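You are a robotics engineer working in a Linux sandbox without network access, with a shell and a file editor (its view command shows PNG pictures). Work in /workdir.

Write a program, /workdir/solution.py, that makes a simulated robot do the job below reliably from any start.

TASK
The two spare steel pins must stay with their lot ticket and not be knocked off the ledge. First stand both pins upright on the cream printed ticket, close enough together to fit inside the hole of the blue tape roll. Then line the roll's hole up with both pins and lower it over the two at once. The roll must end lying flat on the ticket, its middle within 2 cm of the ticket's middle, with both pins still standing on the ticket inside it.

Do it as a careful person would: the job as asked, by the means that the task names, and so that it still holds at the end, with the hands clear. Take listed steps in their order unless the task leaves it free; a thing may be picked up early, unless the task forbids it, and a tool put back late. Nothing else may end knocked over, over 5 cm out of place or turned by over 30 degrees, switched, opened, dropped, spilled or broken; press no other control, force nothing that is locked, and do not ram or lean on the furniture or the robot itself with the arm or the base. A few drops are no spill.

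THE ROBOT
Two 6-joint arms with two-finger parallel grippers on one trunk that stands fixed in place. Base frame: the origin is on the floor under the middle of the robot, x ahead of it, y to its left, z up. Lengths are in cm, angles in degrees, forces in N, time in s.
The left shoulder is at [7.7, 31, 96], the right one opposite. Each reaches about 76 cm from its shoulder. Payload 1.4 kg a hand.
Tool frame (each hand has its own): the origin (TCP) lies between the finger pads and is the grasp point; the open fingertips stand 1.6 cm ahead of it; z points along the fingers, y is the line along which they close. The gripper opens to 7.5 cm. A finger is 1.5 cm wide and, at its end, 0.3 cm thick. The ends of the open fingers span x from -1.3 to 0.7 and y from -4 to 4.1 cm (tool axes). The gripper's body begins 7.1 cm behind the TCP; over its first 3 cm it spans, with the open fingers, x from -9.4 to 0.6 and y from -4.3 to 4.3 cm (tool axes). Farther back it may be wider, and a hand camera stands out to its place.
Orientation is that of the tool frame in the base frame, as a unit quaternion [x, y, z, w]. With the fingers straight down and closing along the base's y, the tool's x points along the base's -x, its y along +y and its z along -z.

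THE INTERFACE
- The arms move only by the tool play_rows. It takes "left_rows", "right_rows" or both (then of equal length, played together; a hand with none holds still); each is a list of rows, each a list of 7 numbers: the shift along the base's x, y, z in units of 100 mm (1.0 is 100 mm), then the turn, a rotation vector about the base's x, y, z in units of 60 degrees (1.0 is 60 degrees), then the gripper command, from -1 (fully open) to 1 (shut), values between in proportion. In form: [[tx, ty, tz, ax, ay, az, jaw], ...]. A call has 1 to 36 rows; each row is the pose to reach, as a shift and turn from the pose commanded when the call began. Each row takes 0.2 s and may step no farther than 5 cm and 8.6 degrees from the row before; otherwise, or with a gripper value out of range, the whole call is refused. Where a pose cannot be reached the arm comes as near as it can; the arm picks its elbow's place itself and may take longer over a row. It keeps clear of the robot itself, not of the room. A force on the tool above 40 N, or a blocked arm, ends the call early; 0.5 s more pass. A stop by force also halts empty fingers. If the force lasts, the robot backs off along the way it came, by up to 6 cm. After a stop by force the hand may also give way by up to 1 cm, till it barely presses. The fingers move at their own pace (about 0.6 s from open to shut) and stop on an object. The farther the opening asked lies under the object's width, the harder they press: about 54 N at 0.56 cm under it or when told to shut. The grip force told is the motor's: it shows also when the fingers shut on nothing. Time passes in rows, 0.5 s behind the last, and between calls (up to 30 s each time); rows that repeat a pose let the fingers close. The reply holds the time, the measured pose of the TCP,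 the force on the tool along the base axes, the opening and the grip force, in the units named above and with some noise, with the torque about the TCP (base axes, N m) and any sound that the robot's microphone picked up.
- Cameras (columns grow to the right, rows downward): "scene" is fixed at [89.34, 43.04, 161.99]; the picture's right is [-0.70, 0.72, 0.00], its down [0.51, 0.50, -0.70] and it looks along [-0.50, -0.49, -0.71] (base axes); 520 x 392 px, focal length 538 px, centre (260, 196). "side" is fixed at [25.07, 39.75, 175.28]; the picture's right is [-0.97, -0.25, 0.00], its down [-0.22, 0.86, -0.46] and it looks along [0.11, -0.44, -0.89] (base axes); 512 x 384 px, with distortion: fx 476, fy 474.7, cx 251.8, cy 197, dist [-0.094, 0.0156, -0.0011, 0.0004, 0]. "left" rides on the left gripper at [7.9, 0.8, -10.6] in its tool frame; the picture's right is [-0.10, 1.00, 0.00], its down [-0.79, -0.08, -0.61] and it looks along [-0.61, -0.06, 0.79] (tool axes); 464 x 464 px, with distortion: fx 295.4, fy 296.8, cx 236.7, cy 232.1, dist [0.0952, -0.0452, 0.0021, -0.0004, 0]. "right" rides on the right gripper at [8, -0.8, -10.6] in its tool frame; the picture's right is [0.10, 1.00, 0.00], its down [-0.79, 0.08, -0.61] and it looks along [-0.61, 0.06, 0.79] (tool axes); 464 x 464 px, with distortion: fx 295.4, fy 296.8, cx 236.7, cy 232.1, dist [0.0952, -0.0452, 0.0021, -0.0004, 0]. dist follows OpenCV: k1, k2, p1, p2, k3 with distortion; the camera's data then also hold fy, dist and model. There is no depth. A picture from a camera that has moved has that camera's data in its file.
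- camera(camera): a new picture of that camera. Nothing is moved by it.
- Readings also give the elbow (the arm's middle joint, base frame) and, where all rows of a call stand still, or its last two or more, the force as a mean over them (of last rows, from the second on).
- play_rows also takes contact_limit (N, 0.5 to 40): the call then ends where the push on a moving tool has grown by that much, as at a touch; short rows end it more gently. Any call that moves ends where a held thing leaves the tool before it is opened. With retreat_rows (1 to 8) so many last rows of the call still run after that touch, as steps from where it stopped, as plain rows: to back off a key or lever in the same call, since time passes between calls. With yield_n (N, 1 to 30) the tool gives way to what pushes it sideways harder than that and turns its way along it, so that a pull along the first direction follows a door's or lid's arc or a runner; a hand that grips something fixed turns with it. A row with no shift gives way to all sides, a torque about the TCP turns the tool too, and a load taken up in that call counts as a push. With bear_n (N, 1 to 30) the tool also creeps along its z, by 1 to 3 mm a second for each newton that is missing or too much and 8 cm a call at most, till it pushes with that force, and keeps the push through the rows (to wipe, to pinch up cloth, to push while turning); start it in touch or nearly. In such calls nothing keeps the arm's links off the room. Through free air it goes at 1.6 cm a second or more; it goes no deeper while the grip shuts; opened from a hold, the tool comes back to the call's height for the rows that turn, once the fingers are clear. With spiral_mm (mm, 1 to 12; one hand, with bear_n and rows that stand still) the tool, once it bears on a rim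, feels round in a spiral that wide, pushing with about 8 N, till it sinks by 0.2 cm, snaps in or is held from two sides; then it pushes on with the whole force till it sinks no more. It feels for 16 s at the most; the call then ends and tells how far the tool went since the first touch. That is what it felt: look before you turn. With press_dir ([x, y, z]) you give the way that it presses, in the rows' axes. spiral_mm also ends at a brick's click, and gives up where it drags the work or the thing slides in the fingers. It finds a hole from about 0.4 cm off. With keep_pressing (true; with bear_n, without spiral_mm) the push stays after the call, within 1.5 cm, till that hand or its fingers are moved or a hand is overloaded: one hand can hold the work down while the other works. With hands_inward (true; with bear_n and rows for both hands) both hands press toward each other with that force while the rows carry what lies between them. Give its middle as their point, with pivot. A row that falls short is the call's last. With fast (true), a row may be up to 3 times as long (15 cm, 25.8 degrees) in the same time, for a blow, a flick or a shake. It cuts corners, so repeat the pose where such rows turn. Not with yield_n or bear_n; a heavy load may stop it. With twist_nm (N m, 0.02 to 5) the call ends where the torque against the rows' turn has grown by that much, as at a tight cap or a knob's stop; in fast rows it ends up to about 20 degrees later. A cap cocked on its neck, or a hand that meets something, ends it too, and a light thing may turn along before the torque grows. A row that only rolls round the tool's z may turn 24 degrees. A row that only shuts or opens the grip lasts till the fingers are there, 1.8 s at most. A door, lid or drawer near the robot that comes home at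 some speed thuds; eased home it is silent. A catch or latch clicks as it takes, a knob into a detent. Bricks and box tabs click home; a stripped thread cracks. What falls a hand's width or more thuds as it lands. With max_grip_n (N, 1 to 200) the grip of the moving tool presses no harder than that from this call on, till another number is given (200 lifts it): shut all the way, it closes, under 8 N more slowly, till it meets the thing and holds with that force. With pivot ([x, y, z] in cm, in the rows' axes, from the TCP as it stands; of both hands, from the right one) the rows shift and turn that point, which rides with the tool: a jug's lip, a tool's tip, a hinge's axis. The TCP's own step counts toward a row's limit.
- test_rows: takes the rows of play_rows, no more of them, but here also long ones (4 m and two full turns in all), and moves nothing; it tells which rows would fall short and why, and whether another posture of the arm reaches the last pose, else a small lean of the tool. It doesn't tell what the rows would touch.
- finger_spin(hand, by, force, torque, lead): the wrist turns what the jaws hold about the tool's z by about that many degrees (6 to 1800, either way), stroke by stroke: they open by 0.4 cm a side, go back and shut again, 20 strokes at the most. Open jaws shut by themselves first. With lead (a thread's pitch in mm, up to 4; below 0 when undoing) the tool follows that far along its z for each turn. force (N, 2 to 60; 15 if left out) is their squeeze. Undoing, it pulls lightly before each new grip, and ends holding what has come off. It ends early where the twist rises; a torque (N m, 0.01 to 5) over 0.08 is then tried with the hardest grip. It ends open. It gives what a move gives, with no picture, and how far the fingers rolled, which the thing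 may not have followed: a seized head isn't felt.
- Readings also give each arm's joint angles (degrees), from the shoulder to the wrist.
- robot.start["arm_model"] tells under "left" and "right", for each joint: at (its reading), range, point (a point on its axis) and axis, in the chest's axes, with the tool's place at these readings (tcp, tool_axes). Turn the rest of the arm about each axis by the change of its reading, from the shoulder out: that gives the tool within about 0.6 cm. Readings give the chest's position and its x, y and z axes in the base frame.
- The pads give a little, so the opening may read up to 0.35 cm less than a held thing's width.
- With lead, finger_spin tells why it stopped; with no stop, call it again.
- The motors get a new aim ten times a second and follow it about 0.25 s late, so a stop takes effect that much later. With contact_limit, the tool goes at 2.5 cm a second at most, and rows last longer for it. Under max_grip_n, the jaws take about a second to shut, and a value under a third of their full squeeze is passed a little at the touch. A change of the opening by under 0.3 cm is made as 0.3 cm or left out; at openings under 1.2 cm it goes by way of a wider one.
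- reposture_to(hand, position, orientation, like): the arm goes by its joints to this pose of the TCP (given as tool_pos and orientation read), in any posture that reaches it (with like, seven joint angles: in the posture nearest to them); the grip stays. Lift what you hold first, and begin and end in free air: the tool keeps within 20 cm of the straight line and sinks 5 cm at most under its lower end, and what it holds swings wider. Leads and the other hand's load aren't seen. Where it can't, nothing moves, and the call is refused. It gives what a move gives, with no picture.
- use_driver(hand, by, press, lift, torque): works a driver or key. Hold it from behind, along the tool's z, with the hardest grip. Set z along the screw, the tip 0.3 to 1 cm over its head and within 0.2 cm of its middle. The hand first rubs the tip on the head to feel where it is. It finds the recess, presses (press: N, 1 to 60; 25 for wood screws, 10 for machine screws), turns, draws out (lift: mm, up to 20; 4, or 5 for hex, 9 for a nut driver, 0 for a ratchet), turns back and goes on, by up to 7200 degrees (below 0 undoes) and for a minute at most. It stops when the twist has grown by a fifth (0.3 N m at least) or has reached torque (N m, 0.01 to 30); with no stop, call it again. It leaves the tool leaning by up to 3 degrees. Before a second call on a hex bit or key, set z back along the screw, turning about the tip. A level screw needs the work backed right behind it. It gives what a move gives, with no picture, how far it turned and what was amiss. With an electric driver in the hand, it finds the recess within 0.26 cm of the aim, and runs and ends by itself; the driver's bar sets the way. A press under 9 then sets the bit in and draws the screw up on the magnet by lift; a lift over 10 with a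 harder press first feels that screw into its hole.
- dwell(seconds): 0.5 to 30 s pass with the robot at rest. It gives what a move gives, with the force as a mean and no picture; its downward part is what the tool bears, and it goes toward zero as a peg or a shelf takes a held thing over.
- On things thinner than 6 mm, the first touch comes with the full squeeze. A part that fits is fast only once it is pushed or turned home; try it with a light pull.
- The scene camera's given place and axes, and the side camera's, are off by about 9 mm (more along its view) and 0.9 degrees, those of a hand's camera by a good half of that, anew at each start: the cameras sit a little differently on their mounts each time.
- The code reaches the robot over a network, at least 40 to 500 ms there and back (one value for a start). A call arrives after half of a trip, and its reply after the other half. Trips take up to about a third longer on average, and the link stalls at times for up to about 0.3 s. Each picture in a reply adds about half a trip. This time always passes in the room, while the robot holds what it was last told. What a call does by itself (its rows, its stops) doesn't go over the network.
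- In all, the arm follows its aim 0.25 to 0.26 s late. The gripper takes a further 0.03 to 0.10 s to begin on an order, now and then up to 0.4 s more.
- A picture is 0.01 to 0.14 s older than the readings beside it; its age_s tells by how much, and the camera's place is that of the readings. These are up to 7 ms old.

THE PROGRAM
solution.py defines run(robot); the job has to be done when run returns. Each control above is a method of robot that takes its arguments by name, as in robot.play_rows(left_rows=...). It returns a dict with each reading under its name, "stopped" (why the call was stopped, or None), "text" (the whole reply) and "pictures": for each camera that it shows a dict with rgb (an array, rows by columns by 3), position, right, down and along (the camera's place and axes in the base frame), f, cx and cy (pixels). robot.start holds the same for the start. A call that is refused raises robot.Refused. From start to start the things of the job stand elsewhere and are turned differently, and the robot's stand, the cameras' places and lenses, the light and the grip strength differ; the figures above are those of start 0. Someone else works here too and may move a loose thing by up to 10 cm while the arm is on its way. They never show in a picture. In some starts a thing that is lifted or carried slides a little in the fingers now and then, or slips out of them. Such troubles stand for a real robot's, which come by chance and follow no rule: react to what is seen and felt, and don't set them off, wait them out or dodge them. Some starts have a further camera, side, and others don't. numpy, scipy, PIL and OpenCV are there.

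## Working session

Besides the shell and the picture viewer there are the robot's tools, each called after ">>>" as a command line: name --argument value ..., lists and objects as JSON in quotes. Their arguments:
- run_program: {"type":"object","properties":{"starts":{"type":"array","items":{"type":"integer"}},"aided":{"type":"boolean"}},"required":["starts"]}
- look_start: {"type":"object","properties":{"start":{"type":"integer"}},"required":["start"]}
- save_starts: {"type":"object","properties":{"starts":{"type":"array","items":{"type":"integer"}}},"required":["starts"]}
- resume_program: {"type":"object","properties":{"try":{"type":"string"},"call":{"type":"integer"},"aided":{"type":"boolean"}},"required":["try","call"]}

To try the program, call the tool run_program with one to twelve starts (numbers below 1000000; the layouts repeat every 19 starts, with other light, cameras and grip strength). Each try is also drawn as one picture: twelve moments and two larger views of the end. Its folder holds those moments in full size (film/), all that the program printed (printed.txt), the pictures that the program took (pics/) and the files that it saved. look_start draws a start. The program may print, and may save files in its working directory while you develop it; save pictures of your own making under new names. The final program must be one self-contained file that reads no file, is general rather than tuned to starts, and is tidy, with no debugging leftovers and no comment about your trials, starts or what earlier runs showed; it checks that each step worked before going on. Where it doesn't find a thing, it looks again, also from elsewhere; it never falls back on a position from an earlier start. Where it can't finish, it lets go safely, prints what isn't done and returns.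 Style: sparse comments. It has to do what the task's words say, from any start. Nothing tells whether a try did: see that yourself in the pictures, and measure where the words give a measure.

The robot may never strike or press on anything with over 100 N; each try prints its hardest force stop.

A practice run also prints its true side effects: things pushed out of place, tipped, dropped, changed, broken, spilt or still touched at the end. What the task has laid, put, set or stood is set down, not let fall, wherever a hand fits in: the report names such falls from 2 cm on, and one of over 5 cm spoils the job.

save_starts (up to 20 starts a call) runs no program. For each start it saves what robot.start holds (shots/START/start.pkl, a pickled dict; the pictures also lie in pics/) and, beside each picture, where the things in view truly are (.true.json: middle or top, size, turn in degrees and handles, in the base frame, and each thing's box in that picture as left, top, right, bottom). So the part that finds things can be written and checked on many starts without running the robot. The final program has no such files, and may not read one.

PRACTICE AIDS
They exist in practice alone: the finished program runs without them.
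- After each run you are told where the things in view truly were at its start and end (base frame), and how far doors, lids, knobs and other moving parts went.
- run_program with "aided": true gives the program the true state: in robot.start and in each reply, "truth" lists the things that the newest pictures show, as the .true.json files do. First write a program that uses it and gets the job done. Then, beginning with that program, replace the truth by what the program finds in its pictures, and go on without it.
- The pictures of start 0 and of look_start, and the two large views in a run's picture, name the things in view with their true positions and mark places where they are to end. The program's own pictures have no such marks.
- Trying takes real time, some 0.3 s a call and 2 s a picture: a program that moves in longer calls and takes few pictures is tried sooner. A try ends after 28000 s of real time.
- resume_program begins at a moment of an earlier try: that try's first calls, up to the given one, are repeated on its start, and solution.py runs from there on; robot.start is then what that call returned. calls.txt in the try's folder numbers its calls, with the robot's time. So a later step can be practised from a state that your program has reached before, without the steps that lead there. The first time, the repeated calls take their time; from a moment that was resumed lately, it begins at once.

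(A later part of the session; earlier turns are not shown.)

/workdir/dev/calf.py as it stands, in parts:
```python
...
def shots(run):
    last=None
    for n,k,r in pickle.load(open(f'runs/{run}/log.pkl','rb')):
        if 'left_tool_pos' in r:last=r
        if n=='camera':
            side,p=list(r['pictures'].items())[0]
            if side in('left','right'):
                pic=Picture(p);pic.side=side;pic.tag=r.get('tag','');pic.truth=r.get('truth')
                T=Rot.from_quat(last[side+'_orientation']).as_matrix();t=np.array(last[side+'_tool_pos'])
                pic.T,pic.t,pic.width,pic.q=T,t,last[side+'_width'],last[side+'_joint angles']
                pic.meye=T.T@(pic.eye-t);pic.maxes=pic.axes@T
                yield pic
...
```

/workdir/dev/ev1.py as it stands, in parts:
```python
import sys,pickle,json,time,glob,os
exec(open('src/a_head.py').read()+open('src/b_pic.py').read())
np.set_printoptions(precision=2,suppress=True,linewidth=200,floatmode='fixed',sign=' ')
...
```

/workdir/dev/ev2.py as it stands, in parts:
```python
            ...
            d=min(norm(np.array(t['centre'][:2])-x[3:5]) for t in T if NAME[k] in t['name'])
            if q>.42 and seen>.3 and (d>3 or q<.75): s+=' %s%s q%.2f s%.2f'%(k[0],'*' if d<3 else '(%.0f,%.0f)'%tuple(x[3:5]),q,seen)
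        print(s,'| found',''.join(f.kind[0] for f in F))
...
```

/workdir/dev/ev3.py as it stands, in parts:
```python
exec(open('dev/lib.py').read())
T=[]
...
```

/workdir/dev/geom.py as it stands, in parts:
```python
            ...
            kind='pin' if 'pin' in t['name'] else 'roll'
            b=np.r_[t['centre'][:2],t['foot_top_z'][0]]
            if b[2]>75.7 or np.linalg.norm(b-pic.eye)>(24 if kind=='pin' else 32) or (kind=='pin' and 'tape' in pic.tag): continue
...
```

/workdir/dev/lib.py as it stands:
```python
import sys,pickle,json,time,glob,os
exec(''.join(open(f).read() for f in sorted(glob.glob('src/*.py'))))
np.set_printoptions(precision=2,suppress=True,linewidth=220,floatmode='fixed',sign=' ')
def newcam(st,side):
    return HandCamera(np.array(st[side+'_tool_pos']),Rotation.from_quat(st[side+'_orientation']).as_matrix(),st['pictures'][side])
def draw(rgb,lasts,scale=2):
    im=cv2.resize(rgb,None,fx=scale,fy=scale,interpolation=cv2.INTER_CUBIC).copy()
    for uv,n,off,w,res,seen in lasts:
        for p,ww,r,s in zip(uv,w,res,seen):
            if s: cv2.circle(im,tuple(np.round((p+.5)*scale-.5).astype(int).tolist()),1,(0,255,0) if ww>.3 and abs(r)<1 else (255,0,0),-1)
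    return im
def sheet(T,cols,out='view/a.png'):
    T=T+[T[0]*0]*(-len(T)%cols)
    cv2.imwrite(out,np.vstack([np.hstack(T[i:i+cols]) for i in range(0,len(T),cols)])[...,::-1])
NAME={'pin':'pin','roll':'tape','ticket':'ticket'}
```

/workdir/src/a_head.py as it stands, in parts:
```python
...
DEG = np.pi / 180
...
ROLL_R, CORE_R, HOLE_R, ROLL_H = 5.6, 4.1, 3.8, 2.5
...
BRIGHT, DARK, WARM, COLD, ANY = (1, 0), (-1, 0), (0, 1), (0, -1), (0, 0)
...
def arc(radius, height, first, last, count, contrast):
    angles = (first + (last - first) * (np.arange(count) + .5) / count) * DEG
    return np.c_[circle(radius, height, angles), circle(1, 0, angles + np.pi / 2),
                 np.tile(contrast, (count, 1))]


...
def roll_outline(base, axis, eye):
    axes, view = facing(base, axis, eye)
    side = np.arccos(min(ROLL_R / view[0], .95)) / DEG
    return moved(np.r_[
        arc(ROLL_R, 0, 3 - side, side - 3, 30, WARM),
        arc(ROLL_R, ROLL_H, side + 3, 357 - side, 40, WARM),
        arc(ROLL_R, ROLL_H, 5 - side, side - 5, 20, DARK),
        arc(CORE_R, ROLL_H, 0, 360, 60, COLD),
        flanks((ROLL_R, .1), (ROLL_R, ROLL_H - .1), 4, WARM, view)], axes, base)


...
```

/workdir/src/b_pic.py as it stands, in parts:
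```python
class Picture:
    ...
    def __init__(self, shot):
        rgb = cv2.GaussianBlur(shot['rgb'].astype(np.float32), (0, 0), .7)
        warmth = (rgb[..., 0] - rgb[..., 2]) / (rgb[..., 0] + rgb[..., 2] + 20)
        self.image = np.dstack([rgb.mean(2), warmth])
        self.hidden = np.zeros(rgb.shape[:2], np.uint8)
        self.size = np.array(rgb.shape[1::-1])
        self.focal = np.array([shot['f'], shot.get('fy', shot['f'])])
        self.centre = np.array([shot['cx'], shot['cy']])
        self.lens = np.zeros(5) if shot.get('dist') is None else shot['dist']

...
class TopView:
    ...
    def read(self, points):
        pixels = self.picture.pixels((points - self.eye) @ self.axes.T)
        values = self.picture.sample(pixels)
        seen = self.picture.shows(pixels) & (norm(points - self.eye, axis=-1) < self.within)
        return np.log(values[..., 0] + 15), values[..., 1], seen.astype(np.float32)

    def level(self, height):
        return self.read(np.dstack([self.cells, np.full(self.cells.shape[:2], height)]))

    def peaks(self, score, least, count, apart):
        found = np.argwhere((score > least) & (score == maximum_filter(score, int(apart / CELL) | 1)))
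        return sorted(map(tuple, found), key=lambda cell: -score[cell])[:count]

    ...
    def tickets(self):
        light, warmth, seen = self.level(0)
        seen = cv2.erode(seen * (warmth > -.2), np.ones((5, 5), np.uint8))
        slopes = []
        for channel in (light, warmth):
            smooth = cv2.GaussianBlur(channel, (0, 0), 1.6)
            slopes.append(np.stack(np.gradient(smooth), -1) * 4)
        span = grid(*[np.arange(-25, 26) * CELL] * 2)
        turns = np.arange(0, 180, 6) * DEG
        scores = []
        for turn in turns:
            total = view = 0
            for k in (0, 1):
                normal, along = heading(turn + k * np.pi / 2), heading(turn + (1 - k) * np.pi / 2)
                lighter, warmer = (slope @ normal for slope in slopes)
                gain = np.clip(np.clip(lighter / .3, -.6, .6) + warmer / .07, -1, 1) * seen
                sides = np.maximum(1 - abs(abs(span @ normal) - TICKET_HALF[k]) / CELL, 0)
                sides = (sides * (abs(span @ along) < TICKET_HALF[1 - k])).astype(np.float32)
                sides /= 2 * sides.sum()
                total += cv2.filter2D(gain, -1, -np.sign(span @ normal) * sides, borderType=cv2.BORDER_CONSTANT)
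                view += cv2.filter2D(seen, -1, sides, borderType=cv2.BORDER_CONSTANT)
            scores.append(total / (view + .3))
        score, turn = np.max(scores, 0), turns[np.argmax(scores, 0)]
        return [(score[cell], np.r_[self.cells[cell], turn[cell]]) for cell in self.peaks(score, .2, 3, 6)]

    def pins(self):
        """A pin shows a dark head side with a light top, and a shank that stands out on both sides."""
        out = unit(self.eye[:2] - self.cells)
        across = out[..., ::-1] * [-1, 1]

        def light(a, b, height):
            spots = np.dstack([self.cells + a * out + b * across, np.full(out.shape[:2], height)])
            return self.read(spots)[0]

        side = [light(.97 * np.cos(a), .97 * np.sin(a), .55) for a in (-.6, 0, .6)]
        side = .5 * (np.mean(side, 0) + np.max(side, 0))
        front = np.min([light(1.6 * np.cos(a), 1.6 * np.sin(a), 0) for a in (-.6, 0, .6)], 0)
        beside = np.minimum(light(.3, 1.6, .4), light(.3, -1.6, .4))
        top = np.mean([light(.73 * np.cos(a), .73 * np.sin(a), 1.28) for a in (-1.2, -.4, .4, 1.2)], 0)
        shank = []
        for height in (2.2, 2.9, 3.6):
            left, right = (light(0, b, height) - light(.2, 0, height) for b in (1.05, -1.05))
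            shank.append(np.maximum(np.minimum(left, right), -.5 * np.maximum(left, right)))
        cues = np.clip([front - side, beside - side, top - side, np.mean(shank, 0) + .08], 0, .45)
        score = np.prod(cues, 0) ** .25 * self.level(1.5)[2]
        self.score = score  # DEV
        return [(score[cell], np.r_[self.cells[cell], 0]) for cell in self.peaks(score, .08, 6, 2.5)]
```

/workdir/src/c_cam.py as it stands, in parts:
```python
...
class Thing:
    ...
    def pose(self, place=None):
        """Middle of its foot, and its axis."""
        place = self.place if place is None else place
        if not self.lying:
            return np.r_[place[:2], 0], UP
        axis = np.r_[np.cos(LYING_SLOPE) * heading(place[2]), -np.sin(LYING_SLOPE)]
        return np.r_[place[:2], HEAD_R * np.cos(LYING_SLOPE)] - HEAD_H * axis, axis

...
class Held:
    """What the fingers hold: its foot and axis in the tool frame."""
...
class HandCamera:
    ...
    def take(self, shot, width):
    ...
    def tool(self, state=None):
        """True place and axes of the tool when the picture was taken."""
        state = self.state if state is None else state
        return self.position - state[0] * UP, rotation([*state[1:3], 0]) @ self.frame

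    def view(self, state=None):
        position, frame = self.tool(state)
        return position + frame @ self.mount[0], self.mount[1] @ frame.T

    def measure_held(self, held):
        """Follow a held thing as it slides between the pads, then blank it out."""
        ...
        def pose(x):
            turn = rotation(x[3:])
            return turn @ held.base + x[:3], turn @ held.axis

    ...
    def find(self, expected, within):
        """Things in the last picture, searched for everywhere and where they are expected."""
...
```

View /workdir/view/a.png

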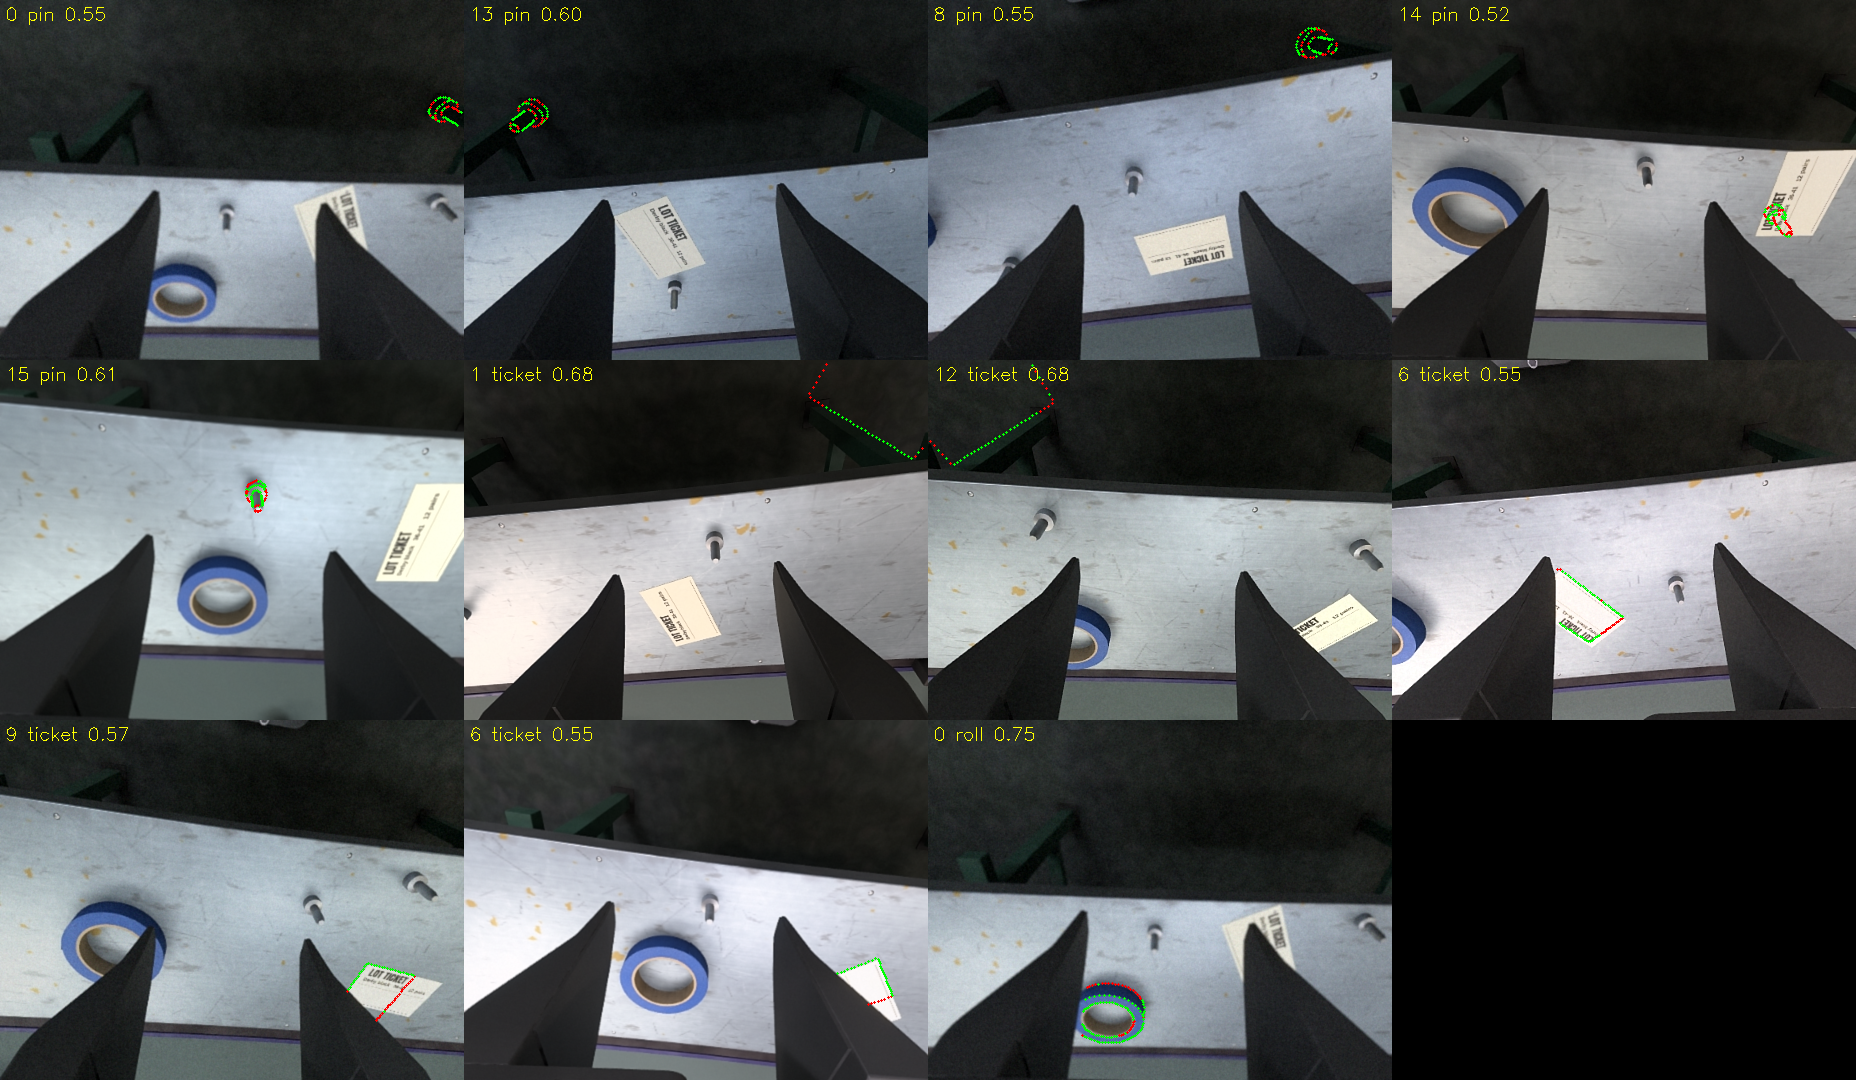

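```bash
cd /workdir && python - <<'E'
import re
def sub(f,a,b):
    s=open(f).read(); assert a in s,(f,a); open(f,'w').write(s.replace(a,b))
sub('src/a_head.py','arc(ROLL_R, 0, 3 - side, side - 3, 30, WARM)','arc(ROLL_R, 0, 3 - side, side - 3, 30, BRIGHT)')
sub('src/a_head.py','(ROLL_R, ROLL_H - .1), 4, WARM, view)','(ROLL_R, ROLL_H - .1), 4, BRIGHT, view)')
sub('src/b_pic.py',"        self.hidden = np.zeros(rgb","        self.lit = np.log(.3 * np.percentile(self.image[..., 0], 90) + 15)\n        self.hidden = np.zeros(rgb")
sub('src/b_pic.py',"""        slopes = []
        for channel""","""        usable = seen * cv2.erode((light > self.picture.lit).astype(np.float32), np.ones((3, 3), np.uint8))
        slopes = []
        for channel""")
sub('src/b_pic.py',"warmer / .07, -1, 1) * seen","warmer / .07, -1, 1) * usable")
sub('src/b_pic.py',"""        cues = np.clip([front - side, beside - side, top - side, np.mean(shank, 0) + .08], 0, .45)
        score = np.prod(cues, 0) ** .25 * self.level(1.5)[2]
""","""        cues = np.tanh(np.maximum([front - side, beside - side, top - side, np.mean(shank, 0) + .08], 0) / .5)
        score = np.prod(cues, 0) ** .25 * self.level(1.5)[2] * (beside > self.picture.lit)
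""")
sub('src/b_pic.py',"self.peaks(score, .08, 6, 2.5)","self.peaks(score, .15, 6, 2.5)")
E
cat > dev/ev4.py <<'E'
exec(open('dev/lib.py').read())
V=[]
for run in sys.argv[1:]:
    log=pickle.load(open(f'runs/{run}/log.pkl','rb'));st=log[0][2];last=st
    cams={s:newcam(st,s) for s in('left','right')}
    for s in cams: cams[s].take(st['pictures'][s],7.49)
    known=[];held=None;i=-1
    for n,k,r in log[1:]:
        if 'left_tool_pos' in r:last=r
        if n!='camera':continue
        i+=1
        if k['camera']=='scene':continue
        side=k['camera'];cam=cams[side];tag=r['tag'];w=last[side+'_width']
        cam.take(r['pictures'][side],w);s='%2d %s %-11s'%(i,side[0],tag)
        kind='pin' if 'pin' in tag else 'roll'
        if 'shut' in tag:
            p,F=cam.tool();c=[t for t in known if t.kind==kind]
            if c:
                t=min(c,key=lambda t:norm(t.xy-p[:2]));b,a=t.pose();held=Held(kind,(b-p)@F,a@F);known.remove(t)
                held.base[1]=0 if kind=='pin' else 4.7*np.sign(held.base[1])
        if 'open' in tag or w<.5: held=None
        L=[]
        if held: q=cam.measure_held(held);s+=' held q%.2f %s %s'%(q,held.base,held.axis);L.append(cam.picture.last)
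        F=cam.find(known,40);known=F+[t for t in known if t.kind=='ticket' and not any(f.kind=='ticket' for f in F)]
        s+=' %s'%np.r_[cam.state[0],cam.state[1:]/DEG].round(1)
        for f in F:
            tr=[t for t in cam.trace if t[0]==f.kind and norm(t[2][3:5]-f.xy)<.5];b=max(tr,key=lambda t:t[4]);L.append(b[-1])
            d=min([norm(np.array(t['centre'][:2])-f.xy) for t in r['truth'] if NAME[f.kind] in t['name']]+[99])
            s+=' %s%s q%.2f s%.2f'%(f.kind[0],'' if d<3 else '!!FALSE',b[4],b[3])
        for t in r['truth']:
            c=np.array(t['centre'][:2])
            if t['foot_top_z'][0]<75.7 and not any(NAME[f.kind] in t['name'] and norm(f.xy-c)<2.5 for f in F) and norm(c-cam.view()[0][:2])<22 and 'box' in t and not(held and NAME[held.kind] in t['name'] and norm(c-cam.position[:2])<(2 if held.kind=='pin' else 7)): s+=' miss:'+t['name'].split()[-1]
        print(s)
        im=draw(r['pictures'][side]['rgb'],L,1)[:350];cv2.putText(im,'%d %s'%(i,tag),(5,20),0,.6,(255,255,0),1);V.append(im)
pickle.dump(V,open('/tmp/V.pkl','wb'))
E
python dev/ev4.py 005_start1
```

```text
 0 l pin hover   [75.50 -0.40 -2.20] t q1.00 s0.90 p q0.93 s1.00
 1 l pin above   [75.40 -0.60 -2.10] t q1.00 s0.82 p q0.97 s1.00
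 2 l pin at      [75.30 -0.50 -1.90] t q0.99 s0.68 p q0.89 s1.00
 3 l pin shut    held q0.95 [ 0.90  0.01  3.31] [-0.30  0.00 -0.95] [75.30 -0.50 -1.90] t q1.00 s0.55
 4 l pin lifted  held q0.91 [ 0.89  0.01  3.33] [-0.30  0.00 -0.96] [75.40 -0.40 -2.00] t q0.98 s0.63
 5 l pin over    held q0.87 [ 0.90  0.01  3.29] [-0.29  0.00 -0.96] [75.50 -0.90 -2.20] t q1.00 s0.87
 6 l pin lower   held q0.85 [ 0.89  0.01  3.30] [-0.29  0.00 -0.96] [75.40 -0.90 -2.20] t q1.00 s0.88
 7 l pin down    held q0.90 [ 0.88  0.01  3.34] [-0.30  0.00 -0.95] [75.40 -0.90 -2.10] t q1.00 s0.83
 8 l pin open    [75.40 -0.80 -2.00] t q1.00 s0.86 p q0.95 s1.00
 9 l pin after   [75.40 -0.90 -2.10] t q1.00 s1.00 p q0.95 s1.00
10 l pin hover   [75.30 -1.60 -1.70] r q0.95 s0.74 p q0.90 s1.00
11 l pin above   [75.30 -1.40 -1.60] r q0.86 s0.73 p q0.92 s1.00
12 l pin at      [75.30 -1.20 -1.50] r q0.87 s0.48 p q0.93 s1.00
13 l pin shut    held q0.86 [ 1.07  0.02  2.87] [-0.43 -0.00 -0.90] [75.30 -1.40 -1.50] r q0.96 s0.46
14 l pin lifted  held q0.93 [ 1.06  0.02  2.86] [-0.43 -0.00 -0.90] [75.20 -1.10 -1.90] r q0.98 s0.65
15 l pin over    held q0.94 [ 1.06  0.02  2.88] [-0.44 -0.01 -0.90] [75.30 -1.30 -1.80] t q1.00 s0.64
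16 l pin lower   held q0.90 [ 1.05  0.02  2.91] [-0.44 -0.00 -0.90] [75.30 -0.80 -2.00] t q1.00 s0.66 p q0.92 s1.00
17 l pin down    held q0.51 [ 1.19 -0.00  2.79] [-0.46 -0.00 -0.89] [75.20 -0.80 -2.00] t q1.00 s0.84 p q0.88 s0.66
18 l pin open    [75.20 -0.80 -2.00] t q0.95 s0.86 p q0.83 s0.95
19 l pin after   [75.30 -0.80 -2.00] t q0.96 s0.89 p q0.85 s1.00
21 r tape hover  [75.60 -0.40  2.00] r q0.97 s0.97 t!!FALSE q0.57 s0.55
22 r tape above  [75.70 -0.30  2.00] r q0.95 s0.96 t!!FALSE q0.72 s0.35
23 r tape at     [75.70 -0.30  1.90] r q0.93 s0.85 t!!FALSE q1.00 s0.13
24 r tape shut   held q0.90 [ 0.06 -4.62  2.24] [-0.27  0.00 -0.96] [75.70 -0.30  1.90] t!!FALSE q0.82 s0.37
25 r tape lifted held q0.93 [ 0.06 -4.63  2.25] [-0.27  0.00 -0.96] [75.70 -0.30  1.90]
26 r tape over   held q0.94 [ 0.17 -4.66  2.80] [-0.25  0.01 -0.97] [75.90 -2.30  1.10] t q0.91 s0.82 p q0.90 s1.00 p q0.85 s1.00
27 r tape lower  held q0.94 [ 0.18 -4.66  2.82] [-0.26  0.01 -0.97] [75.90 -2.20  0.80] t q0.91 s0.62 p q0.82 s0.68
28 r tape down   held q0.94 [ 0.19 -4.67  2.78] [-0.27  0.02 -0.96] [75.90 -2.10  0.60] t q0.86 s0.53 p q0.78 s0.56
29 r tape open   [75.90 -1.90  1.20] r q0.83 s0.88 t q0.84 s0.50
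30 r tape after  [75.90 -1.80  1.20] r q0.98 s0.95 t q0.74 s0.34
31 l tape hover  [75.40 -1.40 -1.50] r q0.99 s0.99
32 l tape above  [75.40 -1.30 -1.50] r q0.99 s0.97
33 l tape at     [75.40 -1.40 -1.50] r q0.98 s0.75
34 l tape shut   held q0.98 [ 0.42  4.53  1.98] [-0.33 -0.01 -0.94] [75.40 -1.40 -1.50]
35 l tape lifted held q0.98 [ 0.38  4.54  1.99] [-0.33 -0.01 -0.94] [75.40 -1.40 -1.50]
36 l tape over   held q0.96 [ 0.33  4.55  1.99] [-0.33 -0.01 -0.94] [75.40 -1.40 -1.50]
37 l tape lower  held q0.95 [ 0.26  4.57  2.02] [-0.33 -0.01 -0.94] [75.40 -1.00 -1.80] t q0.94 s0.57
38 l tape down   held q0.95 [ 0.23  4.58  2.04] [-0.33 -0.01 -0.94] [75.30 -1.00 -1.70] t q1.00 s0.28
39 l tape open   [75.30 -1.10 -2.10] r q0.94 s0.81 t q0.96 s0.28
40 l tape after  [75.30 -0.90 -2.10] r q0.99 s0.99 t q1.00 s0.27 p q0.87 s0.80
```

```bash
cd /workdir && python - <<'E'
exec(open('dev/lib.py').read())
V=pickle.load(open('/tmp/V.pkl','rb'))
sheet([V[i] for i in (17,18,19,20,21,22,23,35,36,37,38,39)],4)
E
```

```text
(no output)
```

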